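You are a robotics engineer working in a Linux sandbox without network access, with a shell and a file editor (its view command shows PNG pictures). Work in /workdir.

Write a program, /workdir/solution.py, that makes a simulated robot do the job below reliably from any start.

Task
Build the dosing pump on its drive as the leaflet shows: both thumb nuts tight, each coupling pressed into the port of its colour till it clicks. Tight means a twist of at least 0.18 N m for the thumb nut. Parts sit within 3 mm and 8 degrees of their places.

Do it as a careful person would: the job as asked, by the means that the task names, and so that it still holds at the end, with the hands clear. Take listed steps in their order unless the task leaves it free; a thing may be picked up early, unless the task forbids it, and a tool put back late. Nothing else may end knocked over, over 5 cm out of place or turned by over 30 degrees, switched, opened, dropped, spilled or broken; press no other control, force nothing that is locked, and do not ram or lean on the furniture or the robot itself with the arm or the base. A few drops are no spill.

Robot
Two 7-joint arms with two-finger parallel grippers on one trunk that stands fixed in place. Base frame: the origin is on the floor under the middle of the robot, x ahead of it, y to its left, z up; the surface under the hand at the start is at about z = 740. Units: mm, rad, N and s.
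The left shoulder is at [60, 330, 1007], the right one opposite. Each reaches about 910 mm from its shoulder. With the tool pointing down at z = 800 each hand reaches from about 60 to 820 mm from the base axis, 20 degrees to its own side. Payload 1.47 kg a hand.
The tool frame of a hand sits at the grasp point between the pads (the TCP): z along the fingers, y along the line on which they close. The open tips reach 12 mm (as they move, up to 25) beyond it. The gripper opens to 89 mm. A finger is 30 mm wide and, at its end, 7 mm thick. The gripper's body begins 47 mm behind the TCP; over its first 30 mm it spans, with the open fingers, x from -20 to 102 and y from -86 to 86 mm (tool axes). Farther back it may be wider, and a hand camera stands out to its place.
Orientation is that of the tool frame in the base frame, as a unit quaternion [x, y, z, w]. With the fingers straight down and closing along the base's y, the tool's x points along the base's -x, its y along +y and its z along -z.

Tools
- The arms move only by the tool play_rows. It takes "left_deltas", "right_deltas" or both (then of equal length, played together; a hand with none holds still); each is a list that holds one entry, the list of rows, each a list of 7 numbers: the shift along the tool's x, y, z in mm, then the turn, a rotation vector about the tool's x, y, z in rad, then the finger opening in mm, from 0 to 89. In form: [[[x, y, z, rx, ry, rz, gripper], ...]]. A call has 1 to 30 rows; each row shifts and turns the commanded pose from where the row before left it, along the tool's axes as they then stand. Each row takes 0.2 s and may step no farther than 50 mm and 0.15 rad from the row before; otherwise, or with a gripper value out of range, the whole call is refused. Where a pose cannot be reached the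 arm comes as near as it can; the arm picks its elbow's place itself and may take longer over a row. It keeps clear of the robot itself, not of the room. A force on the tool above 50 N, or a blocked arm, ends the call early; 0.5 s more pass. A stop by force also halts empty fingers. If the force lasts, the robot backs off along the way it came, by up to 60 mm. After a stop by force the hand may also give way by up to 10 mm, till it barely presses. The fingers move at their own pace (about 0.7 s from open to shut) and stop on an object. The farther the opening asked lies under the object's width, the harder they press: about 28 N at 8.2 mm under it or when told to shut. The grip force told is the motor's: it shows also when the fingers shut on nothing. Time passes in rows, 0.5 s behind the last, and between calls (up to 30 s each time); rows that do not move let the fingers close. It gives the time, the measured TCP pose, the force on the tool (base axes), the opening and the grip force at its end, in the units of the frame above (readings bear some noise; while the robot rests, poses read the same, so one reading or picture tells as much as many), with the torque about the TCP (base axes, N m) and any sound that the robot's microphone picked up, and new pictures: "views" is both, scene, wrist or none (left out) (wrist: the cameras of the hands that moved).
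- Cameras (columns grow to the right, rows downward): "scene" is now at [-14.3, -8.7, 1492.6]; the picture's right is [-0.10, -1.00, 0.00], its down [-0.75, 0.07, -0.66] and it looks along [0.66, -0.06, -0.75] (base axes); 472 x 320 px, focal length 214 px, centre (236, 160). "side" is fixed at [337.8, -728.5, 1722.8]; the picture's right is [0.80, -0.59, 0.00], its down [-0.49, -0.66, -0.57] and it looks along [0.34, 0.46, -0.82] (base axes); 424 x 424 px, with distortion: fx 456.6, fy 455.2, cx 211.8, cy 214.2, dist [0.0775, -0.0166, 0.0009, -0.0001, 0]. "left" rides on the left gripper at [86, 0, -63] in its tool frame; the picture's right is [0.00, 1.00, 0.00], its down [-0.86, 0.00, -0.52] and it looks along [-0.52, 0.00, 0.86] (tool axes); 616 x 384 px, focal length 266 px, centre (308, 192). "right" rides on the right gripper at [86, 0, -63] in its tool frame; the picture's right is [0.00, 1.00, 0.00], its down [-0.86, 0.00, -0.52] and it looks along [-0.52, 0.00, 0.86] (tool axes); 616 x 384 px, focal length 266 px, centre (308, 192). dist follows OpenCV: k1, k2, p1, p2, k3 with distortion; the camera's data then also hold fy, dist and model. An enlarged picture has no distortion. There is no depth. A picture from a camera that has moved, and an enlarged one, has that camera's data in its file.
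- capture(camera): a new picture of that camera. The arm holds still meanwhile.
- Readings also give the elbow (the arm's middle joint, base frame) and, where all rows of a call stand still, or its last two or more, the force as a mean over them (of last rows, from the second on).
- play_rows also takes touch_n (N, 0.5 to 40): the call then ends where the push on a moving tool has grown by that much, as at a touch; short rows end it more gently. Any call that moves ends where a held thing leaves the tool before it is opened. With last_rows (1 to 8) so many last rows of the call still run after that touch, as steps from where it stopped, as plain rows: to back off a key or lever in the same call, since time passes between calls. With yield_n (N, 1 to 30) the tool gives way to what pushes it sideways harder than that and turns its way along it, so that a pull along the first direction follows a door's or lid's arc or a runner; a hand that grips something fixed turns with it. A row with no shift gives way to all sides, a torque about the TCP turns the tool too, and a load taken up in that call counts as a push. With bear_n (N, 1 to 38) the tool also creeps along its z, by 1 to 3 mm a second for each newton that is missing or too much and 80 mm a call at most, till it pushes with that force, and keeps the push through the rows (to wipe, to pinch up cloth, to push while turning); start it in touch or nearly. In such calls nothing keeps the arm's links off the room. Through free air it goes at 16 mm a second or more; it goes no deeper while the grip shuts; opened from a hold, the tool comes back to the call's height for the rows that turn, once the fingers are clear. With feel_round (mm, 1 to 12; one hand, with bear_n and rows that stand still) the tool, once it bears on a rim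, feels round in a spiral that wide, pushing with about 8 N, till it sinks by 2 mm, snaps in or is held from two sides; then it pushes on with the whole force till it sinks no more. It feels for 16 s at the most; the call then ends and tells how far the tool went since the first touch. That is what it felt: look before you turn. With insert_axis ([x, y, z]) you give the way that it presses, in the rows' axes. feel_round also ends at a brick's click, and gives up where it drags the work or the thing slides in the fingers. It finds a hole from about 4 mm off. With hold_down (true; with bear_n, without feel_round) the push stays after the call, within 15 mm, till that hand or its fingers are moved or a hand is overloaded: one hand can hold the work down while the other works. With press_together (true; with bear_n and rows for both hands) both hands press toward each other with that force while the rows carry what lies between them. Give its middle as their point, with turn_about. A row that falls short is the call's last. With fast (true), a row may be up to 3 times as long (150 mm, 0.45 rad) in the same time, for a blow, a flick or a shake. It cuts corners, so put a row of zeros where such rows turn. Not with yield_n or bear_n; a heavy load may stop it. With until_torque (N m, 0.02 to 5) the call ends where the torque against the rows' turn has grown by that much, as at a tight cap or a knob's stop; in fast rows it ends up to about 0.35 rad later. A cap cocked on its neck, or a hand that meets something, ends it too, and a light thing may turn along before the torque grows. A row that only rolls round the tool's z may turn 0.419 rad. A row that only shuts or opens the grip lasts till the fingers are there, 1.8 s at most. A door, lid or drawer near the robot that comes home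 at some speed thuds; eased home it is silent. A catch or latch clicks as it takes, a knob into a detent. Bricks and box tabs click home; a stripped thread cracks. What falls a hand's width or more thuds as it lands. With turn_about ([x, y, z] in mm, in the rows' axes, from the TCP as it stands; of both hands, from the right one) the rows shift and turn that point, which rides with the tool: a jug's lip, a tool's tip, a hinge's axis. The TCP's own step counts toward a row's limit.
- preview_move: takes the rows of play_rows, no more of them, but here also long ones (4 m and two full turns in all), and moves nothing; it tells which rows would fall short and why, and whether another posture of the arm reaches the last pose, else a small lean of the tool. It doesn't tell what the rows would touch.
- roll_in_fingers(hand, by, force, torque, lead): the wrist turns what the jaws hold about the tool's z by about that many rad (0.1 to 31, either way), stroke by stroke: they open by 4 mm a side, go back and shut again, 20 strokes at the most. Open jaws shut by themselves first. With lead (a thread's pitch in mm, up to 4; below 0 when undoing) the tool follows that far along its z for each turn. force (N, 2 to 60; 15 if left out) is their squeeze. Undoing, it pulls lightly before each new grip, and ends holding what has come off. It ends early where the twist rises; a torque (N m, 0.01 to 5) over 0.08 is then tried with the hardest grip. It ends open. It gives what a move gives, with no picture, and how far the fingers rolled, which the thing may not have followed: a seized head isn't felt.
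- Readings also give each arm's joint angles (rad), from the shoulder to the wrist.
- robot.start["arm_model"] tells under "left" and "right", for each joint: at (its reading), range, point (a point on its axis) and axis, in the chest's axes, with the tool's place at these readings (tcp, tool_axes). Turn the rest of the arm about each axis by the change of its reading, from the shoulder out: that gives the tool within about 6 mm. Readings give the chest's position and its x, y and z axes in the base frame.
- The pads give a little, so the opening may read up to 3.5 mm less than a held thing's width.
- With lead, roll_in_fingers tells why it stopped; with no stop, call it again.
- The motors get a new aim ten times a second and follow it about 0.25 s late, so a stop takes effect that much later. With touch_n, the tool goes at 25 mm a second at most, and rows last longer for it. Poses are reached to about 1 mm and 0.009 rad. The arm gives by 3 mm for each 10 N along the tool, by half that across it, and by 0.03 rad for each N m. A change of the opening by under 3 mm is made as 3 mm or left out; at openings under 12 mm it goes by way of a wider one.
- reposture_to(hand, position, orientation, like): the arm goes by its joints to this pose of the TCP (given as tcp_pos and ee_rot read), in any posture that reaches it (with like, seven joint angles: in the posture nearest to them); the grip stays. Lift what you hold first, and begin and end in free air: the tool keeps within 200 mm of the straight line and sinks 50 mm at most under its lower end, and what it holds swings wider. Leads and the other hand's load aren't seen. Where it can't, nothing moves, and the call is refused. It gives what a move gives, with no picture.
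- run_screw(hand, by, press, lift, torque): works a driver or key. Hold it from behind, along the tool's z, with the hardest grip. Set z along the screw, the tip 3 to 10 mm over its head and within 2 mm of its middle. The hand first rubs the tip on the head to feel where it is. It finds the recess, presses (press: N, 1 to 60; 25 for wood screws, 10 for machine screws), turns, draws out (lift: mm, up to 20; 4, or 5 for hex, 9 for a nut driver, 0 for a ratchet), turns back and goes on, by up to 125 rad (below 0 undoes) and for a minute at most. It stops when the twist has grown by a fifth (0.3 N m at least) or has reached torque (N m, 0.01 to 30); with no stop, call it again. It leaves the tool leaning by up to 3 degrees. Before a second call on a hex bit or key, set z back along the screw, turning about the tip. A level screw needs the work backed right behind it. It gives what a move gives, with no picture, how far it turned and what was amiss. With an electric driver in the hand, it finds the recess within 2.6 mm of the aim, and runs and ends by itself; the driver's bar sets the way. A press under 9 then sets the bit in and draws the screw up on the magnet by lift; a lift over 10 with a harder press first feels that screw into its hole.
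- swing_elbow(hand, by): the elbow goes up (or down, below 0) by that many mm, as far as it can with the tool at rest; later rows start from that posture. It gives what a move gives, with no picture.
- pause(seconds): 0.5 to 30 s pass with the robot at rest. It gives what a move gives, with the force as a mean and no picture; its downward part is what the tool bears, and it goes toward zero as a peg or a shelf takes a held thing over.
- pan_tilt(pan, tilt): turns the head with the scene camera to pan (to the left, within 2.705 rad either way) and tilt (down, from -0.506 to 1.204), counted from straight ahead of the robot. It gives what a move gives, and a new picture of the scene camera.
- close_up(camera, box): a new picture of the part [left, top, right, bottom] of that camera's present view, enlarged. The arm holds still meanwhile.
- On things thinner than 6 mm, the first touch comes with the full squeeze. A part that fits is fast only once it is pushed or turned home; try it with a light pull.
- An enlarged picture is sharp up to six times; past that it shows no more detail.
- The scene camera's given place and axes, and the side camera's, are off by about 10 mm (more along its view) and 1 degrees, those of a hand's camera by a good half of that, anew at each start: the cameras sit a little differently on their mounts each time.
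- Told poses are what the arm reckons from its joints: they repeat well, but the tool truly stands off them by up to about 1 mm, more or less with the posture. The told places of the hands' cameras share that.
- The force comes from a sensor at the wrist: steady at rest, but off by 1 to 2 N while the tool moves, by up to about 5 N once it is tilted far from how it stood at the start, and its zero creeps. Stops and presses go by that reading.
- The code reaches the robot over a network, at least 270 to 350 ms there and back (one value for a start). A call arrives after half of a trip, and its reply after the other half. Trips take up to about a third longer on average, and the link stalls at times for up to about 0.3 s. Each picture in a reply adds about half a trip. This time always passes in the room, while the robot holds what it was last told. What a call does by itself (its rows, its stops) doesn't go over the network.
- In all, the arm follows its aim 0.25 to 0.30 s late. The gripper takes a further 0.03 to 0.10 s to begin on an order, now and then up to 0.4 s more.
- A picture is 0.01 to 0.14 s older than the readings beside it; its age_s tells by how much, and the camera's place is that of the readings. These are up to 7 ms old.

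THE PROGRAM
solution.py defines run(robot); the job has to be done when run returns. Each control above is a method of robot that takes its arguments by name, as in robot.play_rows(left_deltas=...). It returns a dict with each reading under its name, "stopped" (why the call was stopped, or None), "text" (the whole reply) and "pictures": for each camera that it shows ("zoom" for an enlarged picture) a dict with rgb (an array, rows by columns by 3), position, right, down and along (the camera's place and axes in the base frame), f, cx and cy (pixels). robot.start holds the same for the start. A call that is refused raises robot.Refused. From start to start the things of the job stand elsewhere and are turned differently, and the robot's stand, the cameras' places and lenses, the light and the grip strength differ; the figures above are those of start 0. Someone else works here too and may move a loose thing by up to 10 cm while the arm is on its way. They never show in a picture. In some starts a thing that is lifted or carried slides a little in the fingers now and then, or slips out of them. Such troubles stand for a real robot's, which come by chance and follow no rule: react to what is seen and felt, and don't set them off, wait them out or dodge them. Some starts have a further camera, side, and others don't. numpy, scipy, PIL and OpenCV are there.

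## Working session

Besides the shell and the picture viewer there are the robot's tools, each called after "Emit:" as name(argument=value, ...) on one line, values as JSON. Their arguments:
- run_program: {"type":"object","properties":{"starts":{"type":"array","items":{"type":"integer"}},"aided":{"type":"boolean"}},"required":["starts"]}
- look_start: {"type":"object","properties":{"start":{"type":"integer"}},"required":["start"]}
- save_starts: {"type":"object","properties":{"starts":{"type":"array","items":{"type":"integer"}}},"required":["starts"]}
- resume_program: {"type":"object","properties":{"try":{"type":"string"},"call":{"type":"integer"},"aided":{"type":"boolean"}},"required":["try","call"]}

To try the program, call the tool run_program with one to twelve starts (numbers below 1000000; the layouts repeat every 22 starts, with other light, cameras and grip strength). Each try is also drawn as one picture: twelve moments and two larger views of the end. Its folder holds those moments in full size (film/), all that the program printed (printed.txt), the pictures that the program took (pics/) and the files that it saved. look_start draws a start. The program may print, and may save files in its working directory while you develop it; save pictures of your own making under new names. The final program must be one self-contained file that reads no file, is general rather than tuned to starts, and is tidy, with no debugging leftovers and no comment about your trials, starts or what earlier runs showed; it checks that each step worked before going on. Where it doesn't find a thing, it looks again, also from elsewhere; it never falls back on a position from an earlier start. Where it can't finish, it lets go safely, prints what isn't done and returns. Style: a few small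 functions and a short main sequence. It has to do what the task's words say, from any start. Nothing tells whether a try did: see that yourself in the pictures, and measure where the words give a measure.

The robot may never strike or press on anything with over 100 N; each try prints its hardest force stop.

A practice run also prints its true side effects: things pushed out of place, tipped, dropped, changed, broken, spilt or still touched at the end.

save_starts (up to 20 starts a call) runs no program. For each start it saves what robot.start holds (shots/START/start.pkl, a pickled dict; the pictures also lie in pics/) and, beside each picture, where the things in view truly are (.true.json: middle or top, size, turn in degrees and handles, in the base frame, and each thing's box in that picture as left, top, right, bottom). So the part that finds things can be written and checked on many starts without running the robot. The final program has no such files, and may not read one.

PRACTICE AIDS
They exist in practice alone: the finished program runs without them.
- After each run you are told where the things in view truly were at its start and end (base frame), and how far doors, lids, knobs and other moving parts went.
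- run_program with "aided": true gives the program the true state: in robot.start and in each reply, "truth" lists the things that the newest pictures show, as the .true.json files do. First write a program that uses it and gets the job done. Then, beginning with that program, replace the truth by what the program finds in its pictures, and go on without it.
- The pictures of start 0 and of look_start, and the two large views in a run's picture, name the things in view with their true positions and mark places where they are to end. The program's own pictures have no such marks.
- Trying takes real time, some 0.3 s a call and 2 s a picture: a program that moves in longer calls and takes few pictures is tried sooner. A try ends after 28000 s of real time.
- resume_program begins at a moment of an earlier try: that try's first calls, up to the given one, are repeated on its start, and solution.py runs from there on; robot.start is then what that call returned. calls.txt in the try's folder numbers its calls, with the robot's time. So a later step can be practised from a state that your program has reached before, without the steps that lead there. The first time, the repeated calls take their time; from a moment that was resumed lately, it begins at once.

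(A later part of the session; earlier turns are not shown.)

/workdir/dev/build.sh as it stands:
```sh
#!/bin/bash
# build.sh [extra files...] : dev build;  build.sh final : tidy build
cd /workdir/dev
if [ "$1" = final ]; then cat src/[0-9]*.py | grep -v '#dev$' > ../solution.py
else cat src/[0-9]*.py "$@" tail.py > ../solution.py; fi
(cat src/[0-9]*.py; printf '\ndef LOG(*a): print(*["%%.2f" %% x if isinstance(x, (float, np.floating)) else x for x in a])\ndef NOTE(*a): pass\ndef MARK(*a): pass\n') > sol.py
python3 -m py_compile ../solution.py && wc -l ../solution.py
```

```bash
cd /workdir && dev/build.sh final && sed -n 1,520p solution.py
```

```text
1461 ../solution.py
"""Builds the dosing pump on its drive.

Every part has a solid model. The hand cameras find the parts by their colours and measure them by
fitting the models' edges. A part is gripped in a way that fits both where it lies and where it goes,
is measured again in the fingers together with its seat, and is lowered under a force guard.
Lengths are in mm, angles in rad, and poses are 4 x 4 matrices in the base frame.
"""
from contextlib import suppress
from dataclasses import dataclass, replace
from functools import cached_property, reduce
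from itertools import product

import cv2
import numpy as np
from numpy.linalg import inv, norm
from scipy.ndimage import binary_erosion, maximum_filter1d
from scipy.spatial.transform import Rotation

DEG = np.pi / 180
TABLE = 740
NONE, WOOD, DARK, GREY, BLUE, RED, ORANGE, CREAM = range(8)


class Trouble(Exception):
    """A step did not work."""


# ---------------------------------------------------------------- geometry

def pose(xyz=(0, 0, 0), turn=(0, 0, 0)):
    T = np.eye(4)
    T[:3, :3], T[:3, 3] = Rotation.from_rotvec(turn).as_matrix(), xyz
    return T


def yawed(angle, xyz=(0, 0, 0)):
    return pose(xyz, (0, 0, angle))


def raised(T, height):
    return pose((0, 0, height)) @ T


def apply(T, points):
    return np.asarray(points) @ T[:3, :3].T + T[:3, 3]


def turn_of(T):
    return Rotation.from_matrix(T[:3, :3]).as_rotvec()


def unit(v):
    return v / (norm(v, axis=-1, keepdims=True) + 1e-12)


def angle_about(axis, a, b):
    return np.arctan2((np.cross(a, b) * axis).sum(-1), (a * b).sum(-1))


def arc(r, start=0, end=360, at=(0, 0), n=None):
    n = n or int(abs(end - start) / 7.5)
    a = np.linspace(start, end, n + 1)[:n + (end - start < 360)] * DEG
    return np.c_[np.cos(a), np.sin(a)] * r + at


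def rect(x0, x1, y0, y1, r=0):
    corners = [(x1 - r, y1 - r), (x0 + r, y1 - r), (x0 + r, y0 + r), (x1 - r, y0 + r)]
    return np.vstack([arc(r, 90 * i, 90 * i + 90, c, 6) if r else c for i, c in enumerate(corners)])


def loft(*levels):
    """A solid through outlines at rising heights; falling heights make a hole."""
    return np.array([np.c_[xy, np.full(len(xy), z)] for xy, z in levels], float)


def prism(xy, z0, z1):
    return loft((xy, z0), (xy, z1))


def lathe(*profile, at=(0, 0)):
    return loft(*((arc(r, at=at), z) for r, z in profile))


def tube(path, r, z):
    across = unit(np.gradient(path, axis=0))[:, ::-1] * (-1, 1)
    return np.array([np.c_[p + arc(r)[:, :1] * a, z + arc(r)[:, 1]] for p, a in zip(path, across)])


class Shape:
    """Coloured solids, kept as edge samples, as voxels and as points on their skin."""

    def __init__(self, *coloured, cell=0.5):
        self.cell = cell
        solids = [(colour, solid) for colour, *group in coloured for solid in group]
        columns = zip(*(self.mesh_edges(solid) for _, solid in solids))
        start, end, left, right = (np.vstack(column) for column in columns)
        length = norm(end - start, axis=1)
        count = np.maximum(1, np.round(length / 1.2)).astype(int)
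        k = np.repeat(np.arange(len(start)), count)
        share = np.concatenate([(np.arange(n) + 0.5) / n for n in count])
        self.points = start[k] + share[:, None] * (end - start)[k]
        self.tangents, self.lengths = unit(end - start)[k], (length / count)[k]
        self.normals = left[k], right[k]
        self.crease = (left[k] * right[k]).sum(1) < 0.9
        self.box = np.array(list(product(*zip(start.min(0), start.max(0)))))
        self.middle, self.origin = self.box.mean(0), start.min(0) - 2 * cell
        voxels = np.zeros(((start.max(0) - self.origin)[::-1] / cell + 4).astype(int), np.uint8)
        for colour, solid in solids:
            for z, outline in self.slices((solid - self.origin) / self.cell):
                cv2.fillPoly(voxels[z], [np.round(outline * 16).astype(np.int32)], colour, shift=4)
        self.core = binary_erosion(voxels)
        coarse = voxels[::2, ::2, ::2]
        skin = np.nonzero((coarse > 0) & ~binary_erosion(coarse))
        self.skin, self.colours = np.c_[skin[::-1]] * 2 * self.cell + self.origin, coarse[skin]

    @staticmethod
    def mesh_edges(rings):
        """Both ends of each edge and the normals of the faces beside it."""
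        after = np.roll(rings, -1, 1)
        walls = unit(np.cross(after[1:] - rings[:-1], rings[1:] - after[:-1]))
        caps = unit(np.cross(rings, after).sum(1, keepdims=True)) * np.ones_like(rings)
        faces = np.concatenate([-caps[:1], walls, caps[-1:]])
        pairs = (rings, rings[:-1]), (after, rings[1:]), (faces[:-1], walls), (faces[1:], np.roll(walls, 1, 1))
        return [np.concatenate(pair).reshape(-1, 3) for pair in pairs]

    @staticmethod
    def slices(rings):
        if np.ptp(rings[0, :, 2]) > 1e-6:
            for j in range(rings.shape[1]):
                facing = rings[::-1, rings.shape[1] // 2 - j, :2]
                yield round(rings[0, j, 2]), np.vstack([rings[:, j, :2], facing])
            return
        for a, b in zip(rings[:-1], rings[1:]):
            low, high = sorted((a[0, 2], b[0, 2]))
            for z in range(int(np.ceil(low - 1e-6)), int(high + 1e-6) + 1) if high > low else ():
                yield z, (a + (b - a) * (z - a[0, 2]) / (b[0, 2] - a[0, 2]))[:, :2]

    def holds(self, points):
        i = np.clip(np.round((points - self.origin) / self.cell), 0, np.array(self.core.shape[::-1]) - 1)
        return self.core[tuple(np.moveaxis(i.astype(int), -1, 0)[::-1])]

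    def edges_from(self, eye):
        a, b = ((n * (eye - self.points)).sum(1) > 0 for n in self.normals)
        return np.flatnonzero(np.where(self.crease, a | b, a != b))


# ---------------------------------------------------------------- the parts
# A part's origin lies at its bottom, on the axis of the shaft or pin; x points to the housing's arc.

DECK, BARB = 55, 32.9
STUDS = [(0, 58), (0, -58)]
PINS = arc(23, 45, 405, n=4)
PORTS = {"inlet coupling": (-59, 30), "outlet coupling": (-59, -30)}
FLANGE = np.vstack([arc(4, 180, 270, (-38.8, -65.7), 6), arc(4, 270, 360, (9.9, -65.7), 6),
                    arc(53.3, -74.8, 74.8, n=30), arc(4, 0, 90, (9.9, 65.7), 6), arc(4, 90, 180, (-38.8, 65.7), 6)])


def square(half, r=0):
    return rect(-half, half, -half, half, r)


def holes(r, height, places):
    return (NONE, *(lathe((r, height), (r, 0), at=p) for p in places))


def coupling(colour):
    body = lathe((7.7, 0), (8.3, 0.6), (8.3, 17.3), (7.7, 17.9), (3.5, 17.9), (3.5, 22),
                 (4.5, 22), (3.15, 27), (4.5, 27), (3.15, BARB))
    return Shape((GREY, lathe((2.9, -13.9), (3.9, -12.9), (3.9, 0))), (colour, body))


SHAPES = {
    "drive": Shape(
        (DARK, prism(rect(-12, 12, -100, 100), 0, 4)),
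        (GREY, prism(rect(-85.5, 63.5, -77.7, 77.7), 0, DECK - 0.2),
         loft((square(3.7), DECK), (square(3.7), DECK + 16.4), (square(2.4), DECK + 17.9)),
         *(lathe((2.8, DECK), (2.8, DECK + 46.5), (2, DECK + 47.3), at=p) for p in STUDS)),
        (DARK, *(prism(rib, DECK, DECK + 4.4) for rib in (
            rect(-78, -75, -19.7, 19.7), rect(-72.5, -48.9, 51.5, 55), rect(-72.5, -48.9, -55, -51.5))))),
    "rotor": Shape(
        (DARK, lathe((32, 0), (32, 3.4)), prism(square(7.3, 2), 3.4, 20.2),
         *(lathe((2.45, 3.4), (2.45, 24.8), (1.3, 26), at=p) for p in PINS)),
        (NONE, prism(square(4.45), 20.2, 0))),
    "roller": Shape(
        (ORANGE, lathe((8.5, 0), (8.9, 0.4), (8.9, 15.6), (8.5, 16))),
        (NONE, lathe((4.1, 16), (2.75, 14.8), (2.75, 1.2), (4.1, 0)))),
    "plate": Shape(
        (GREY, prism(square(23.4, 7.1), 0, 3.6), lathe((7.9, 3.6), (7.9, 17.7), (6, 20))), holes(3.1, 3.6, PINS)),
    "housing": Shape(
        (BLUE, prism(np.vstack([FLANGE, (-42.8, 42.5), arc(42.5, 90, -90, n=36), (-42.8, -42.5)]), 0, 27)),
        holes(3.4, 27, STUDS)),
    "cassette": Shape(
        (CREAM, tube(np.vstack([(-45, -37.3), arc(37.3, -90, 90), (-45, 37.3)]), 4, 11.8)),
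        (DARK, prism(rect(-72.8, -45, -50, 50, 3), 0, 23.4)),
        *((c, lathe((12.5, 23), (12.5, 24), at=p)) for c, p in zip((BLUE, RED), PORTS.values())),
        holes(3.95, 24, PORTS.values())),
    "cover": Shape(
        (GREY, prism(FLANGE, 0, 5.1)), (DARK, lathe((14.6, 5.1), (14.6, 20))),
        holes(3.4, 5.1, STUDS), holes(8.9, 20, [(0, 0)])),
    "nut": Shape(
        (DARK, lathe((7.5, 0), (7.9, 0.4), (7.9, 5), (11.85, 5), (12.8, 6), (12.8, 15.9), (11.85, 17))),
        (NONE, lathe((3.15, 17), (3.15, 1), (4.25, 0)))),
    "inlet coupling": coupling(BLUE),
    "outlet coupling": coupling(RED),
    "holder": Shape((GREY, prism(rect(-20, 20, -50, 50, 3), 0, 22)), holes(4.8, 22, [(0, 28), (0, -28)])),
    "leaflet": Shape((GREY, loft((rect(0, 130, -210, 210), 0), (rect(126, 130, -210, 210), 265))), cell=2),
    "finger": Shape((DARK, prism(rect(-14.55, 14.55, -38, -1.05, 2.8), 0, 2),
                     prism(rect(-15.6, 15.6, -39, 0.3, 3.6), 2, 6.95),
                     prism(rect(-7.3, 7.3, -44, -7.65, 5.3), 6.95, 13.95))),
    "knuckle": Shape((DARK, loft((rect(-18, 18, -75, -40), 0), (rect(-18, 18, -75, -33), 8),
                                 (rect(-18, 18, -75, -33), 18), (rect(-18, 18, -75, -55), 42)))),
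}


@dataclass(eq=False)
class Thing:
    kind: str
    pose: np.ndarray
    on: str = None

    @property
    def shape(self):
        return SHAPES[self.kind]

    @property
    def middle(self):
        return apply(self.pose, self.shape.middle)

    @property
    def round(self):
        return self.kind in ("roller", "nut", *PORTS)

    @property
    def lying(self):
        return abs(self.pose[2, 2]) < 0.8

    @property
    def upside_down(self):
        return self.pose[2, 2] < -0.8

    def inside(self, other):
        return other.shape.holds(apply(inv(other.pose) @ self.pose, self.shape.skin)).mean() > 0.4

    def moved(self, by):
        return replace(self, pose=by @ self.pose)


def tip_depth(opening):
    """How far the fingertips reach beyond the TCP."""
    return np.sqrt(55 ** 2 - (opening / 2 - 9) ** 2) - 29.6


def fingers(tool, opening, pieces=("finger", "knuckle")):
    first = pose((0, opening / 2, tip_depth(opening)), (np.pi / 2, 0, 0)) @ pose(turn=(0, np.pi, 0))
    return [Thing(piece, tool @ yawed(a) @ first) for piece in pieces for a in (0, np.pi)]


# ---------------------------------------------------------------- pictures

SIGHT_STEPS = np.cumsum(np.linspace(0.4, 2.5, 70)) + 0.5
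FINE = (1, 0.7, 0.5, 0.4, 0.3, 0.3)


def camera_pose(picture):
    axes = Rotation.from_matrix(np.c_[picture["right"], picture["down"], picture["along"]])
    return pose(picture["position"], axes.as_rotvec())


def shades(rgb):
    """How light, red and blue each pixel is on a log scale, and the same for the table's wood if enough of it shows."""
    r, g, b = np.log(cv2.GaussianBlur(np.float32(rgb), (0, 0), 0.8) + 8).transpose(2, 0, 1)
    shade, warm = np.array([(r + g + b) / 3, r - g, b - g]), (r - b > 0.3) & (g > 3.9)
    return shade, np.median(shade[:, warm], axis=1)[:, None, None] if warm.mean() > 0.12 else None


class View:
    """A picture with the pose of its camera, the fingers that stand in it and the shade of the table's wood."""

    def __init__(self, picture, camera, tool, opening, wood=0):
        self.rgb, self.f, self.wood = picture["rgb"], picture["f"], wood
        self.centre = np.array([picture["cx"], picture["cy"]]) - 0.5
        self.pose, self.eye, self.tool = camera, camera[:3, 3], tool
        self.fingers = fingers(tool, opening)
        self.smoothed = {}

    @cached_property
    def colours(self):
        """Each pixel's colour class, judged against the wood of the table."""
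        light, red, blue = shades(self.rgb)[0] - self.wood
        dull = blue - np.maximum(light, 0) / 4 > 0.1
        tests = {BLUE: (red < -0.28) & (blue > 0.45), RED: (red > 0.25) & (blue > 0.1), ORANGE: red > 0.14,
                 DARK: (light < -0.9) | dull & (light < -0.4), GREY: dull}
        return np.select(list(tests.values()), list(tests), WOOD).astype(np.uint8)

    def paint(self, thing):
        """The colour classes that a thing would show, and the share of it that is in the picture."""
        pixels = self.pixels(apply(thing.pose, thing.shape.skin))
        shown = self.within(pixels, 0)
        image = np.zeros(self.rgb.shape[:2], np.uint8)
        image[tuple(pixels[shown].round().astype(int).T[::-1])] = thing.shape.colours[shown]
        gap = int(4 * thing.shape.cell * self.f / norm(thing.middle - self.eye)) | 1
        return cv2.morphologyEx(image, cv2.MORPH_CLOSE, np.ones((gap, gap))), shown.mean()

    def pixels(self, points):
        p = apply(inv(self.pose), points)
        return p[..., :2] / np.maximum(p[..., 2:], 1) * self.f + self.centre

    def on_plane(self, pixel, z):
        ray = self.pose[:3, :3] @ np.append((pixel - self.centre) / self.f, 1)
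        return self.eye + ray * (z - self.eye[2]) / ray[2]

    def within(self, pixels, margin=3):
        return ((pixels > margin) & (pixels < np.array(self.rgb.shape[1::-1]) - 1 - margin)).all(-1)

    def visible(self, thing, others, outline=False):
        """The edge samples of a thing that neither it nor the others hide, or only those on its outline."""
        i = thing.shape.edges_from(apply(inv(thing.pose), self.eye))
        return i[self.in_sight(thing, thing.shape.points[i], others, outline)]

    def in_sight(self, thing, points, others, outline=False):
        points = apply(thing.pose, points)
        rays = points[:, None] + unit(self.eye - points)[:, None] * SIGHT_STEPS[:, None]
        clear = self.within(self.pixels(points))
        if outline:
            clear &= ~thing.shape.holds(apply(inv(thing.pose), 2 * points[:, None] - rays)).any(1)
        for other in [thing, *others, *self.fingers]:
            if norm(other.middle - thing.middle) < 250:
                clear[clear] = ~other.shape.holds(apply(inv(other.pose), rays[clear])).any(1)
        return clear

    def project(self, thing, i):
        """Edge samples in space and in the picture, the way across them there, and the pixels to a mm."""
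        points = apply(thing.pose, thing.shape.points[i])
        pixels = self.pixels(points)
        along = self.pixels(points + thing.shape.tangents[i] @ thing.pose[:3, :3].T * 0.1) - pixels
        return points, pixels, unit(along)[:, ::-1] * (1, -1), self.f / np.median(apply(inv(self.pose), points)[:, 2])

    def sample(self, pixels, blur):
        if blur not in self.smoothed:
            self.smoothed[blur] = cv2.GaussianBlur(np.sqrt(self.rgb + np.float32(8)) * 16, (0, 0), blur)
        return cv2.remap(self.smoothed[blur], np.float32(pixels), None, cv2.INTER_LINEAR,
                         borderMode=cv2.BORDER_REPLICATE)

    def nearest_edge(self, pixels, across, reach):
        """How far from each pixel, along the given direction, an edge lies, and how strong it is."""
        blur = max(0.8, round(reach / 6, 1))
        t, dt = np.linspace(-1.5 * reach - 1, 1.5 * reach + 1, 33, retstep=True)
        line, along = pixels[:, None] + t[:, None] * across[:, None], across[:, None, ::-1] * (1.5, -1.5)
        profile = sum(self.sample(line + k * along, blur) for k in (-1, 0, 1)) / 3
        k = max(1, round(0.7 / dt))
        slope = norm(profile[:, 2 * k:] - profile[:, :-2 * k], axis=2) / (2 * k * dt) * (blur + 0.8)
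        a, b, c, t = slope[:, :-2], slope[:, 1:-1], slope[:, 2:], t[k + 1:-k - 1]
        peaks = b * (b >= a) * (b > c)
        best = (np.minimum(peaks, 25 + 0.1 * peaks) * np.exp(-1.1 * (t / reach) ** 2)).argmax(1)
        a, b, c, strength = (v[np.arange(len(best)), best] for v in (a, b, c, peaks))
        return t[best] + dt * np.clip(0.5 * (a - c) / np.minimum(a - 2 * b + c, -1e-6), -1, 1), strength


def best_motion(sights, motions, slack, others=()):
    """Of the given motions, the one that brings the things' outlines within slack of the clearest edges."""
    motions, score = np.array(motions), np.zeros(len(motions))
    for view, thing in sights:
        i = view.visible(thing, others, outline=True)
        i = i[::len(i) // 200 + 1]
        if len(i):
            points, _, across, scale = view.project(thing, i)
            pixels = view.pixels(points @ motions[:, :3, :3].transpose(0, 2, 1) + motions[:, None, :3, 3])
            blur = max(0.8, round(slack * scale / 2, 1))
            a, b = (view.sample(pixels + k * blur * across, blur) for k in (-1, 1))
            score += np.tanh(norm(a - b, axis=2) / 80) @ thing.shape.lengths[i]
    return motions[score.argmax()]


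def edge_terms(view, thing, i, frame, reach):
    """Per edge sample: its error in mm, that error's slope over a motion in the frame, and its weight."""
    points, pixels, across, scale = view.project(thing, i)
    reach = max(reach, 1.5 / scale)
    error, strength = view.nearest_edge(pixels, across, reach * scale)
    slope = np.c_[across, -(across * (pixels - view.centre)).sum(1) / view.f]
    slope = slope @ view.pose[:3, :3].T @ frame[:3, :3]
    trust = np.minimum(strength / 20, 1) ** 2 * (strength > 4) / (1 + (2 * error / scale / reach) ** 2) ** 2
    return error / scale, np.c_[slope, np.cross(apply(inv(frame), points), slope)], trust, reach


def fit(sights, frame, spread, reaches, others=()):
    """The motion that lays the things' edges on those in their views, and the share of edges found.

    The spread tells how far that motion may go along and about the axes of the frame.
    """
    x, prior, found = np.zeros(6), 1 / np.square(spread), 0
    for n, reach in enumerate(reaches):
        motion = frame @ pose(x[:3], x[3:]) @ inv(frame)
        if n % 3 == 0:
            samples = [view.visible(thing.moved(motion), others, reach > 2.5) for view, thing in sights]
        normal, gradient, found, total = np.diag(prior), -prior * x, 0, 1e-9
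        for (view, thing), i in zip(sights, samples):
            if len(i):
                error, slope, trust, used = edge_terms(view, thing.moved(motion), i, frame, reach)
                lengths = thing.shape.lengths[i]
                weight = trust * lengths / 15 / (0.06 + 0.08 * used) ** 2
                normal, gradient = normal + slope.T * weight @ slope, gradient + slope.T @ (weight * error)
                found, total = found + trust @ lengths, total + lengths.sum()
        x = x + np.linalg.solve(normal, gradient)
    return frame @ pose(x[:3], x[3:]) @ inv(frame), found / total


# ---------------------------------------------------------------- the arms

DOWN = pose(turn=(0, np.pi, 0)) @ yawed(np.pi)
OPEN = 89


def lean_of(tool):
    """The turn that takes a tool from straight down to the way it points."""
    return unit(np.cross((0, 0, -1), tool[:3, 2])) * np.arccos(np.clip(-tool[2, 2], -1, 1))


def upright(tool):
    return tool[2, 2] < -0.7


def tool_pose(xyz, lean, heading):
    return pose(xyz, lean) @ yawed(heading) @ DOWN


class Arm:
    def __init__(self, robot, name):
        self.robot, self.name, self.side = robot, name, 1 if name == "left" else -1
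        start = robot.start
        self.shoulder = np.add(start["chest position"], start["arm_model"][name]["point"][0])
        self.opening, self.aim, self.calibrated = OPEN, np.eye(4), False
        self.load = self.held = self.origin = None
        self.failed, self.wood = [], 0
        self.note(start)
        self.lens = start["pictures"][name]
        self.told_mount = self.mount = inv(self.at) @ camera_pose(self.lens)

    def note(self, reply):
        """Take in a reply. Rows add up on the commanded pose, so that is tracked beside the read one."""
        reading = {key.removeprefix(self.name + "_"): value for key, value in reply.items()}
        self.at = pose(reading["tcp_pos"], Rotation.from_quat(reading["ee_rot"]).as_rotvec())
        self.width, self.force = reading["width"], np.array(reading["contact_force"])
        self.joints, self.elbow = reading["joint angles"], reading["elbow"]
        self.stopped, self.text = reply["stopped"], reply["text"]
        lag = inv(self.aim) @ self.at
        astray = self.stopped or norm(lag[:3, 3]) > 2 or norm(turn_of(lag)) > 0.02
        self.aim = self.at if astray else self.aim @ pose(lag[:3, 3] / 5, turn_of(lag) / 5)
        if self.load and self.width < self.opening + 3:
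            lost, self.load = self.load, None
            raise Trouble(f"the {lost.kind} slipped out of the fingers")
        if self.load:
            self.load.pose = self.at @ self.held

    def hold(self, thing, where):
        """From now on the thing, which is there at present, rides with the tool."""
        self.load, self.held, thing.pose = thing, inv(self.at) @ where, where

    def rows(self, poses):
        steps = [inv(a) @ b for a, b in zip([self.aim, *poses], poses)]
        rows = [[*map(float, [*step[:3, 3], *turn_of(step), self.opening])] for step in steps]
        return {self.name + "_deltas": [rows]}

    def play(self, poses, **options):
        """Go through the poses; False where the robot ended that early."""
        for i in range(0, len(poses), 30):
            rows, self.aim = self.rows(poses[i:i + 30]), poses[i:i + 30][-1]
            self.note(self.robot.play_rows(**rows, **options))
            if self.stopped:
                return False
        return True

    def posture(self, tools):
        """For each tool pose, the joint angles with the elbow on top, and how far the wrist is from the shoulder."""
        y, z = tools[:, :3, 1], tools[:, :3, 2]
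        forearm = flange = tools[:, :3, 3] - 247 * z - self.shoulder
        for _ in range(5):
            hinge = unit(np.cross(forearm, z))
            wrist = flange + 76 * np.cross(hinge, z)
            stretch, out = norm(wrist, axis=1), np.arctan2(wrist[:, 1], wrist[:, 0])
            upper, lower = (np.arccos(np.clip((a * a + stretch ** 2 - b * b) / (2 * a * stretch), -1, 1)) + bend
                            for a, b, bend in ((297.6, 351.2, 0.178), (351.2, 297.6, 0.223)))
            rise = np.arcsin(wrist[:, 2] / stretch)
            forearm = np.c_[np.cos(rise - lower)[:, None] * np.c_[np.cos(out), np.sin(out)], np.sin(rise - lower)]
        roll = angle_about(forearm, np.c_[-np.sin(out), np.cos(out), 0 * out], hinge)
        joints = np.c_[out, np.pi / 2 - rise - upper, 0 * out, upper + lower, roll,
                       angle_about(hinge, forearm, z), angle_about(z, hinge, -y)]
        return joints * (-self.side) ** np.arange(1, 8), stretch

    def strain(self, tools):
        """How near each tool pose takes the arm to the end of its reach, to a joint's end or to a singularity."""
        joints, stretch = self.posture(tools)
        _, shoulder, _, _, roll, bend, spin = joints.T
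        spin = np.maximum(abs(spin), abs(self.twist(tools)[0]))
        near = np.maximum([(stretch - 600) / 28, (0.25 - shoulder) / 0.15, (0.55 - bend) / 0.15], 0)
        beyond = (stretch > 647) | (abs(roll) > 2.3) | (spin > 2.7)
        return (near ** 2).sum(0) + (roll / 1.75) ** 4 + (spin / 1.9) ** 4 + np.where(beyond, np.inf, 0)

    def twist(self, tool):
        """The tool's heading, counted from straight out of the shoulder, and that direction."""
        wrist = tool[..., :3, 3] - 247 * tool[..., :3, 2] - self.shoulder
        outward = np.arctan2(wrist[..., 1], wrist[..., 0])
        heading = np.arctan2(tool[..., 1, 0] + tool[..., 0, 1], tool[..., 0, 0] - tool[..., 1, 1])
        return (heading - outward + np.pi) % (2 * np.pi) - np.pi, outward

    def line(self, start, goal, step):
        a, b = (np.r_[T[:3, 3], lean_of(T), sum(self.twist(T))] for T in (start, goal))
        turn = norm(b[3:6] - a[3:6]) + abs(b[6] - a[6])
        n = int(max(norm(b[:3] - a[:3]) / step, turn / min(0.14, step / 100))) + 1
        return [tool_pose(p[:3], p[3:6], p[6]) for p in np.linspace(a, b, n + 1)[1:]]

    def move(self, goal, step=30, **options):
        return self.play(self.line(self.aim, goal, step), **options)

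    def swing(self, goal, like=None):
        """Go through free air to the goal, in a posture like the given one or else with the elbow on top."""
        like = like or self.posture(goal[None])[0][0].tolist()
        try:
            self.note(self.robot.reposture_to(hand=self.name, position=goal[:3, 3].tolist(), like=like,
                                              orientation=Rotation.from_matrix(goal[:3, :3]).as_quat().tolist()))
        except self.robot.Refused:
```

```bash
cd /workdir && sed -n 521,1000p solution.py
```

```text
            self.move(goal)

    def lift_elbow(self):
        if self.elbow[2] < self.shoulder[2] + 50:
            self.note(self.robot.swing_elbow(hand=self.name, by=250))

    def grip(self, opening):
        self.opening = opening
        self.play([self.aim] * 3)

    def push(self, force, rows=12, **options):
        """Bear straight down on what the tool touches."""
        self.play([self.aim] * rows, bear_n=force, insert_axis=(-self.at[2, :3]).tolist(), **options)

    def relax(self):
        """Make the present pose the commanded one, so that no push is left in the arm."""
        self.aim = self.at
        self.swing(self.at, list(self.joints))

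    def look(self, points=None, margin=8):
        """A view from the hand's camera, enlarged round the points if any are given."""
        if points is None:
            picture = self.robot.capture(camera=self.name)["pictures"][self.name]
            wood = shades(picture["rgb"])[1]
            self.wood = self.wood if wood is None else wood
        else:
            view, size = View(self.lens, self.at @ self.mount, self.at, OPEN), np.array(self.lens["rgb"].shape[1::-1])
            pixels = np.clip(view.pixels(points), 0, size)
            half = size / 2 * np.clip(((np.ptp(pixels, axis=0) + 2 * margin) / size).max(), 1 / 6, 1)
            middle = np.clip((pixels.min(0) + pixels.max(0)) / 2, half, size - half)
            box = np.r_[middle - half, middle + half].round(1).tolist()
            picture = self.robot.close_up(camera=self.name, box=box)["pictures"]["zoom"]
        tool = camera_pose(picture) @ inv(self.told_mount)
        return View(picture, tool @ self.mount, tool, self.width - (2 if self.load else 0), self.wood)

    def calibrate(self):
        """Learn how the camera really sits on the hand from where it sees the fingers."""
        sights = []
        for opening in (18, 50, OPEN):
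            self.grip(opening)
            tips = [(x, y * (opening / 2 + 14), tip_depth(opening) - z)
                    for x, y, z in product((-16, 16), (-1, 1), (0, 30))]
            view = self.look(apply(self.at, tips), 30)
            view.pose, view.eye, view.fingers = self.mount, self.mount[:3, 3], []
            sights += [(view, finger) for finger in fingers(np.eye(4), self.width, ["finger"])]
        shifts = product(range(-14, 15, 2), range(-14, 15, 2), range(-24, 25, 3))
        guess = best_motion(sights, [pose(self.mount[:3, :3] @ shift) for shift in shifts], 2)
        motion, found = fit([(view, finger.moved(guess)) for view, finger in sights], np.eye(4),
                            (5, 5, 5, 0.02, 0.02, 0.02), (3, 2, 1.5, 1, 1, 0.7, 0.5, 0.4, 0.3, 0.3, 0.3))
        if found > 0.25:
            self.mount, self.calibrated = inv(motion @ guess) @ self.mount, True


# ---------------------------------------------------------------- finding things

# How well a colour class that is seen (columns) agrees with one that is expected (rows).
AGREE = np.array([[0, 0, 0, 0, 0, 0, 0],
                  [0.3, 1, -1, -1, -1, -1, -1],
                  [0, -1, 1, 0.4, -1, -1, -1],
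                  [0, -1, 0.3, 1, -1, -1, -1],
                  [0, -1, 0, 0, 1, -1, -1],
                  [0, -1, 0, 0, -1, 1, 0],
                  [0, -1, 0, -0.5, -1, 0, 1],
                  [0, 0.6, -1, 1, -1, -1, -1]])
# The least score of a thing that is found, and the least share of edges of a held part that is made out.
SURE, MADE_OUT = 0.88, 0.27
# For each kind, large ones first: how many there are, the colours to spot it by, the turn that leaves it alike.
KINDS = {"drive": (1, [GREY], 360), "leaflet": (1, [GREY], 360), "housing": (1, [BLUE], 360),
         "cassette": (1, [RED], 360), "cover": (1, [DARK], 360), "holder": (1, [GREY], 180),
         "rotor": (1, [DARK, GREY], 90), "plate": (1, [GREY], 90), "inlet coupling": (1, [BLUE], 360),
         "outlet coupling": (1, [RED], 360), "nut": (2, [DARK, GREY], 0), "roller": (4, [ORANGE], 0)}
# Turns that only the edges tell apart.
LOOK_ALIKE = {"drive": range(0, 360, 90), "rotor": range(-44, 45, 8), "lying nut": range(0, 360, 20)}


def resting(kind):
    """The ways a thing of this kind comes to rest on a flat top, the usual one first."""
    tips = {"roller": (0, 90), "nut": (0, 90, 48, 180), **dict.fromkeys(PORTS, (90,))}.get(kind, (0,))
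    poses = [pose(turn=(0, a * DEG, 0)) @ pose(-SHAPES[kind].middle * (0, 0, 1)) for a in tips]
    return [raised(T, -apply(T, SHAPES[kind].points)[:, 2].min()) for T in poses]


def unexplained(view, known, kind=None):
    """The view's colour classes without what the fingers and the known things cover.

    If a kind is given, the pump's parts count as ground, and its colours are kept where they are not theirs too.
    """
    def painted(things):
        return reduce(lambda below, above: np.where(above, above, below), (view.paint(thing)[0] for thing in things))

    def near(mask):
        return cv2.dilate(np.uint8(mask), np.ones((3, 3))) > 0

    colours, ground = view.colours, [thing for thing in known if kind and thing.kind != "leaflet"]
    if ground:
        expected = painted(ground)
        colours = np.where(near(expected), WOOD, colours)
        for colour in np.unique(SHAPES[kind].colours):
            colours = np.where(view.colours == colour, np.where(near(expected == colour), NONE, colour), colours)
    return np.where(near(painted(thing for thing in [*known, *view.fingers] if thing not in ground)), NONE, colours)


def shows(view, thing, others):
    """The share of a thing's visible skin that has the thing's colours in the view."""
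    step = len(thing.shape.skin) // 1500 + 1
    skin, colours = thing.shape.skin[::step], thing.shape.colours[::step]
    seen = view.in_sight(thing, skin, others)
    x, y = view.pixels(apply(thing.pose, skin[seen])).round().astype(int).T
    weight = np.bincount(colours[seen])[colours[seen]] ** -0.5
    return np.maximum(AGREE[colours[seen], view.colours[y, x]], 0) @ weight / (weight.sum() + 1e-9)


def match(view, colours, thing, search):
    """How well a thing agrees with the colours when shifted by up to so many pixels, and the shifted thing."""
    image, shown = view.paint(thing)
    inner, outer = (cv2.dilate(image, np.ones((n, n))) > 0 for n in (5, 11))
    image[outer & ~inner] = WOOD
    y, x = (v[::len(v) // 400 + 1] for v in np.nonzero(image))
    if len(x) < 20:
        return 0, thing
    expected = image[y, x]
    weight = np.bincount(expected)[expected] ** -0.5
    shifts = np.array(list(product(range(-search, search + 1, search // 8 + 1), repeat=2)))
    seen = np.pad(colours, search)[y + search + shifts[:, 1:], x + search + shifts[:, :1]]
    scores = AGREE[expected, seen] @ weight / weight.sum()
    shift = shifts[scores > scores.max() - 0.01].mean(0)
    place = view.on_plane(view.pixels(thing.middle) + shift, thing.middle[2])
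    return scores.max() * shown, thing.moved(pose(place - thing.middle))


def best(results):
    return max(results, key=lambda result: result[0])


def spot(kind, rest, view, colours, ground):
    """Everything in a view that might be a thing of this kind resting that way on the ground, with its score."""
    _, classes, alike = KINDS[kind]
    _, _, stats, centres = cv2.connectedComponentsWithStats(np.uint8(np.isin(colours, classes)))
    patch = apply(rest, SHAPES[kind].skin[np.isin(SHAPES[kind].colours, classes)])
    footprint = np.unique(patch[:, :2].round(), axis=0)
    anchor = np.r_[footprint.mean(0), np.percentile(patch[:, 2], 70)]
    turns = range(0, 360 if Thing(kind, rest).lying else alike or 1, 10)
    for area, centre in zip(stats[1:, cv2.CC_STAT_AREA], centres[1:]):
        ray = view.on_plane(centre, np.arange(TABLE + 110, TABLE - 1, -1)[:, None] + anchor[2])
        level = ground[cells(ray)][np.argmax(ground[cells(ray)] >= ray[:, 2] - anchor[2] - 0.5)]
        place = view.on_plane(centre, level + anchor[2])
        scale = view.f / max(1, (place - view.eye) @ view.pose[:3, 2])
        if 0.3 < area / scale ** 2 / len(footprint) < 3.5:
            tries = [Thing(kind, yawed(a * DEG, place) @ pose(-anchor) @ rest) for a in turns]
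            yield best(match(view, colours, thing, int(area ** 0.5 / 4) + 2) for thing in tries)


def settle(thing, views, others, reaches=(5, 4, 3, 2, 1.5, 1), height=0.3):
    """The share of a thing's edges found in the views, and the thing fitted to them on its level top."""
    spread = (5, 5, height, 1e-3, 1e-3, 1e-3 if thing.round and not thing.lying else 0.2)
    motion, found = fit([(view, thing) for view in views], pose(thing.middle), spread, reaches, others)
    return found, thing.moved(motion)


def rate(thing, views, maps, known):
    """How well a thing, once fitted, agrees with the views in its edges and colours, and the fitted thing."""
    rated = []
    for turn in LOOK_ALIKE.get(f"lying {thing.kind}" if thing.lying else thing.kind, [0]):
        found, fitted = settle(thing.moved(yawed(turn * DEG, thing.middle) @ pose(-thing.middle)), views, known)
        scores = [match(*pair, fitted, 1)[0] for pair in zip(views, maps)]
        rated.append((found + max(scores) + min(0, *scores), fitted))
    return best(rated)


def distinct(results):
    """The scored things, the best first, without those that stand in the place of a better one."""
    kept = []
    for score, thing in sorted(results, key=lambda result: -result[0]):
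        if all(norm(thing.middle - other.middle) > 12 for _, other in kept):
            kept.append((score, thing))
    return kept


def candidates(kind, views, known, on_things):
    """What might be a thing of this kind beside the known ones, or also on them, with its score."""
    maps = [unexplained(view, known, kind if on_things else None) for view in views]
    ground, = relief(known if on_things else [], TABLE, [0])
    rated = []
    for n, rest in enumerate(resting(kind)):
        spotted = [result for pair in zip(views, maps) for result in spot(kind, rest, *pair, ground)]
        for _, thing in distinct(result for result in spotted if result[0] > 0.3):
            score, thing = rate(thing, views, maps, known)
            rated.append((score - 0.05 * (n > 0) - any(thing.inside(other) for other in known), thing))
    return rated


def find(kind, views, known, on_things=False):
    """The further things of this kind that the views show, the clearest first."""
    return [thing for score, thing in distinct(candidates(kind, views, known, on_things)) if score > SURE]


def find_near(thing, arm, others):
    """The thing as an arm's camera shows it; weaker evidence will do where it is expected."""
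    views, on_things = [arm.look(apply(thing.pose, thing.shape.box), 25), arm.look()], thing.middle[2] > TABLE + 20
    maps = [unexplained(view, others, thing.kind if on_things else None) for view in views]
    score, seen = rate(thing, views, maps, others)
    rated = [(score + 0.1, seen), *candidates(thing.kind, views, others, on_things)]
    score, seen = best((score + 0.25 * (norm(seen.middle - thing.middle) < 6), seen) for score, seen in rated)
    if score < SURE:
        raise Trouble(f"the {thing.kind} is not where it was")
    return seen


def find_leaflet(views, drive):
    """The leaflet stands somewhere behind the drive, and mostly outside the views."""
    leaflet, maps = Thing("leaflet", drive.pose @ pose((235, 0, 0))), [unexplained(v, [drive]) for v in views]
    for search in (64, 24, 7):
        leaflet = best(match(*pair, leaflet, search) for pair in zip(views, maps))[1]
    return settle(leaflet, views, [], (20, 15, 10, 8, 6, 4, 3))[1]


# ---------------------------------------------------------------- choosing a grip

# Where each kind is gripped: x, y, the way the jaws close (None for any), the width, from and to what height.
GRIPS = {"rotor": [(0, 0, a, 51, 7, 25) for a in (45, 135)],
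         "roller": [(0, 0, None, 18, 3.5, 15.5)],
         "plate": [(0, 0, None, 16, 8, 18)],
         "housing": [(-20, y, 90, 27.5, 10, 27) for y in (-56.2, 56.2)]
         + [(46.7 * np.cos(a * DEG), 46.7 * np.sin(a * DEG), a, 13.6, 10, 27) for a in (-50, -25, 0, 25, 50)],
         "cassette": [(-59, 0, 0, 28, 8.5, 23.5)],
         "cover": [(0, 0, None, 30, 7.5, 19.5)],
         "nut": [(0, 0, None, 25.7, 6, 16.5)],
         **dict.fromkeys(PORTS, [(0, 0, None, 16.8, 3, 17.5), (0, 0, None, 9, 22, 28)])}
LEANS = (0, -10, 10, -15, 15, -25, 20, 25, 30, 40)
PICK_GAP, RELEASE_GAP = 9, 5
MARGINS, CRAMPED = (1, 3, 5, 10), (np.inf, 6, 1.5, 0.3)
LINE_OF_SIGHT = np.linspace((16, 0, -10), (86, 0, -108), 12)
GRID = np.array([(0, -1000), (1300, 800)])


def block(x0, x1, y, z0, z1, step):
    """Points on the faces of a box."""
    axes = [np.linspace(a, b, int((b - a) / step) + 2) for a, b in ((x0, x1), (-y, y), (z0, z1))]
    points = np.array(list(product(*axes)))
    return points[((points == points.min(0)) | (points == points.max(0))).any(1)]


def hand_points(opening):
    """Points on the fingers, the gripper, its camera and the wrist, in the tool's frame."""
    pieces = [apply(f.pose, f.shape.points[::5] if f.kind == "finger" else f.shape.skin[::70])
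              for f in fingers(np.eye(4), opening)]
    return np.vstack([*pieces, block(-20, 20, opening / 2 + 42, -80, -47, 10), block(60, 104, 18, -85, -47, 10),
                      block(-56, 56, 55, -125, -85, 14), block(-55, 55, 55, -290, -140, 30)])


def relief(things, level, margins):
    """For each margin, a map of the greatest height within that distance."""
    top = np.full(GRID[1] - GRID[0], level, np.float32)
    for thing in things:
        points = apply(thing.pose, thing.shape.skin)
        np.maximum.at(top, cells(points), points[:, 2])
    top = cv2.morphologyEx(top, cv2.MORPH_CLOSE, np.ones((5, 5)))
    discs = [cv2.getStructuringElement(cv2.MORPH_ELLIPSE, (2 * m + 1,) * 2) for m in margins]
    return [cv2.dilate(top, disc) for disc in discs]


def cells(points):
    index = np.clip(points[..., :2] - GRID[0] + 0.5, 0, GRID[1] - GRID[0] - 1).astype(int)
    return index[..., 0], index[..., 1]


def overlaps(tools, points, maps):
    """For each map and tool pose, how far the points that ride with the tool dip under the map."""
    points = points @ tools[:, :3, :3].transpose(0, 2, 1) + tools[:, None, :3, 3]
    index = cells(points)
    return np.array([(top[index] - points[..., 2]).max(1) for top in maps])


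def pose_costs(arm, tools, opening, maps, rise):
    """How awkward each tool pose is, for the arm and for the room round the hand."""
    shape, tools = tools.shape[:-2], tools.reshape(-1, 4, 4)
    cost, points = np.maximum(arm.strain(tools), arm.strain(raised(tools, rise))), hand_points(opening)
    for i in np.array_split(np.flatnonzero(np.isfinite(cost)), len(cost) // 1000 + 1):
        cost[i] += np.where(overlaps(tools[i], points, maps).T > -0.5, CRAMPED, 0).sum(1)
        cost[i] += 4 * (overlaps(tools[i], LINE_OF_SIGHT, maps[:1])[0] > 0)
    for failed in arm.failed:
        cost += 8 * (norm((tools - failed)[:, :3] * (30, 30, 30, 1), axis=(1, 2)) < 15)
    return cost.reshape(shape)


def sites(thing):
    """Where a thing can be pinched as it lies: the line that the pads touch, ways to close, width, tip height."""
    bottom, axis = apply(thing.pose, thing.shape.points)[:, 2].min(), thing.pose[:3, 2]
    along = np.arctan2(axis[1], axis[0]) + np.array([0, np.pi])
    for x, y, way, width, low, high in GRIPS[thing.kind]:
        line = apply(thing.pose, [(x, y, z) for z in np.arange(low, high)])
        if thing.lying:
            yield from ((line, along + np.pi / 2, width, bottom + height) for height in (2, 5))
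        else:
            ways = np.arange(0, 360, 15) if way is None else np.array([way, way + 180])
            yield line, np.arctan2(*thing.pose[1::-1, 0]) + ways * DEG, width, max(line[:, 2].min(), bottom + 2)
    if thing.lying:
        yield thing.middle + np.outer(range(-3, 4), (0, 0, 1)), along, np.ptp(thing.shape.box[:, 2]), bottom + 2


def fingertips(point, way, lean, offset, height):
    """The pose of the tips of fingers that close that way over a point, leaning and set off along the pads."""
    depth = (12.2 + offset * np.sign(lean)) * abs(np.sin(lean * DEG)) + 6.4 * np.cos(lean * DEG) + 3.6
    pivot = yawed(way - np.pi / 2, (*point[:2], height + depth))
    return pivot @ pose(turn=(0, -lean * DEG, 0)) @ DOWN @ pose((-offset, 0, 10))


def grips(thing):
    """Ways to grip a thing as it lies: per width, the tool's poses in the thing's frame and how poorly each holds."""
    body = apply(thing.pose, thing.shape.points[::7])
    for line, ways, width, tip_height in sites(thing):
        tools, costs = [], []
        for way, lean, offset in product(ways, LEANS, (0, -4, 4, -8, 8, -11, 11)):
            tips = fingertips(line.mean(0), way, lean, offset, tip_height)
            x, _, z = apply(inv(tips), line).T
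            touching = np.sum((abs(x) < 14) & (z < -2))
            x, y, z = apply(inv(tips), body).T
            if touching > 3 and not np.any((abs(x) < 16) & (z < 0) & (abs(abs(y) - width / 2 - 4.5) < 2.5)):
                tools.append(tips @ pose((0, 0, -tip_depth(width))))
                costs.append((lean / 20) ** 2 + (offset / 7) ** 2 + 6 / touching + 4 * (width < 10))
        if tools:
            yield width, inv(thing.pose) @ np.array(tools), np.array(costs)


@dataclass
class Plan:
    """A carry from start to goal, both poses of the part. The grip is the tool's pose in the part's frame."""
    cost: float = np.inf
    arm: Arm = None
    width: float = 0
    grip: np.ndarray = None
    start: np.ndarray = None
    goal: np.ndarray = None


def cheapest(plans):
    return min(plans, key=lambda plan: plan.cost)


def plans(arms, thing, starts, goals, goal_costs, maps):
    """For each of the thing's start poses, the best plan to carry it to one of the goals."""
    starts, goals, found = np.array(starts), np.array(goals), [Plan()] * len(starts)
    for arm, (width, held, costs) in product(arms, grips(thing)):
        picks = costs + pose_costs(arm, starts[:, None] @ held, width + PICK_GAP, maps, 45)
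        usable = np.isfinite(picks).any(0)
        if usable.any():
            picks, held = picks[:, usable], held[usable]
            places = pose_costs(arm, goals[:, None] @ held, width + RELEASE_GAP, maps, 20) + np.c_[goal_costs]
            for n, total in enumerate(picks + places.min(0)):
                j = total.argmin()
                plan = Plan(total[j], arm, width, held[j], starts[n], goals[places[:, j].argmin()])
                found[n] = cheapest([found[n], plan])
    return found


def nudges(arms, thing, others):
    """Ways to push a thing into the open with the back of the shut fingers: merit, arm, tool pose and shift."""
    *maps, crowded = relief(others, TABLE, [*MARGINS, 30])
    body = apply(thing.pose, thing.shape.points[::7])
    core, bottom = 0.8 * body + 0.2 * thing.middle + (0, 0, 2), body[:, 2].min()
    for angle, far in product(np.arange(0, 360, 15) * DEG, (25, 50, 80)):
        way = yawed(angle)[:3, 0]
        path, end = np.array([pose(way * s) for s in np.linspace(0, far, 9)]), core + way * far
        if overlaps(path[1:], core, maps[:1]).max() > 0 or maps[0][cells(end)].min() < bottom - 3:
            continue
        behind = thing.middle + way * (((body - thing.middle) @ way).min() - 18)
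        choices = product((angle, angle + np.pi), (0, -20, 20, -35, 35), (0, -8, 8, -13, 13), bottom + np.array([3, 6]))
        tips = np.array([fingertips(behind, *choice) for choice in choices])
        x, _, z = np.transpose([apply(inv(T), body) for T in tips], (2, 0, 1))
        met = np.mean((abs(x) < 15) & (z < 0), axis=1)
        tools = tips @ pose((0, 0, -tip_depth(0)))
        for arm in arms:
            costs = pose_costs(arm, path[::4, None] @ tools, 0, maps, 45).max(0) + 1 / (met + 1e-3) ** 2
            total = costs.min() + 20 * np.mean(crowded[cells(end)] > end[:, 2]) + far / 40
            if np.isfinite(total):
                yield -total, arm, tools[costs.argmin()], way * (far + 8)


# ---------------------------------------------------------------- the bench

TRIES = 8
LOOKOUTS = {"left": [(560, 240), (790, 260), (770, 0), (540, 0)],
            "right": [(560, -470), (790, -490), (770, -240), (540, -240)]}


def levelled(motion, about):
    """A small motion without its tilt; the given point goes where it went."""
    return yawed(turn_of(motion)[2], apply(motion, about)) @ pose(-about)


class Bench:
    """The two arms and what is known of the things in front of them, but for those that they hold."""

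    def __init__(self, robot):
        self.arms = [Arm(robot, name) for name in LOOKOUTS]
        self.things, self.busy = [], set(self.arms)

    def first(self, kind):
        return next(thing for thing in self.things if thing.kind == kind)

    def loose(self, kind):
        return [thing for thing in self.things if thing.kind == kind and not thing.on]

    def others(self, thing):
        return [other for other in self.things if other is not thing]

    def missing(self, kind):
        return KINDS[kind][0] - sum(thing.kind == kind for thing in self.things)

    def group(self, kind):
        """The thing of this kind and all that is built on it."""
        return [self.first(kind)] + [part for thing in self.things if thing.on == kind
                                     for part in ([thing] if thing.round else self.group(thing.kind))]

    def route(self, arm, goal):
        """A way to the goal that keeps the hand over everything, and its load no higher than it must be."""
        top = relief(self.things, TABLE + 25, [12])
        points = hand_points(arm.opening)
        if arm.load:
            points = np.vstack([points, apply(arm.held, arm.load.shape.points[::5])])
        routes = []
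        for back, lean in product((0, 70, 140), (1, 0)):
            via = [tool_pose(T[:3, 3] - (back, 0, 0), lean * lean_of(T), sum(arm.twist(T))) for T in (arm.aim, goal)]
            stops = [arm.aim, *via, goal]
            path = np.array([T for a, b in zip(stops, stops[1:]) for T in arm.line(a, b, 20)])
            if arm.load:
                path[:, 2, 3] = path[:, 2, 3].min()
            need = maximum_filter1d(np.maximum(overlaps(path, points, top)[0] + 10, 0), 3)
            path[:, 2, 3] += np.minimum(np.maximum.accumulate(need), np.maximum.accumulate(need[::-1])[::-1])
            strain = np.minimum(arm.strain(path), 30)
            routes.append((-need.max() / 20 - len(path) / 10 - strain.max() - (strain == 30).sum(), path))
        stops = [arm.aim, *best(routes)[1], goal]
        return [T for a, b in zip(stops, stops[1:]) for T in arm.line(a, b, 45)]

    def park(self, arms):
        for arm in [arm for arm in arms if arm in self.busy]:
            rest = tool_pose((540, 540 * arm.side, TABLE + 190), (0, 0, 0), 0)
            if arm.at[2, 3] < rest[2, 3]:
                arm.play(self.route(arm, rest))
            arm.swing(rest)
            self.busy.remove(arm)

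    def use(self, arm):
        self.park([other for other in self.arms if other is not arm])
        self.busy.add(arm)

    def travel(self, arm, goal):
        """Go to the goal; in short stages for a level hand, under which the elbow may sag toward the table."""
        self.use(arm)
        route = self.route(arm, goal)
        stage = len(route) if upright(goal) else 3
        for i in range(0, len(route), stage):
            if not arm.play(route[i:i + stage]):
                raise Trouble(f"the {arm.name} arm was stopped on its way")
            arm.lift_elbow()
        if norm(arm.at[:3, 3] - goal[:3, 3]) > 10:
            raise Trouble(f"the {arm.name} arm did not arrive")

    def look_down(self, arm, x, y):
        self.use(arm)
        arm.swing(pose((x, y, TABLE + 380)) @ yawed(-np.pi / 2) @ DOWN @ inv(arm.mount))
        if not arm.calibrated:
            arm.calibrate()
        elif arm.opening != OPEN:
            arm.grip(OPEN)
        return arm.look()

    def hover_over(self, point, opening, rise, ignoring=None):
        """Bring the handier arm's fingertips, upright, to so much above a point; that arm."""
        tools = np.array([tool_pose(point + (0, 0, tip_depth(opening)), (0, 0, 0), a * DEG) for a in range(0, 360, 15)])
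        maps = relief(self.others(ignoring), TABLE, MARGINS)
        _, arm, tool = best((0.5 * (arm in self.busy) - cost, arm, tool) for arm in self.arms
                            for cost, tool in zip(pose_costs(arm, tools, opening, maps, rise), tools))
        arm.grip(opening)
        self.travel(arm, raised(tool, rise))
        return arm

    def identify(self, views):
        """Place all that is not built in yet by what the views show."""
        self.things = [thing for thing in self.things if thing.on]
```

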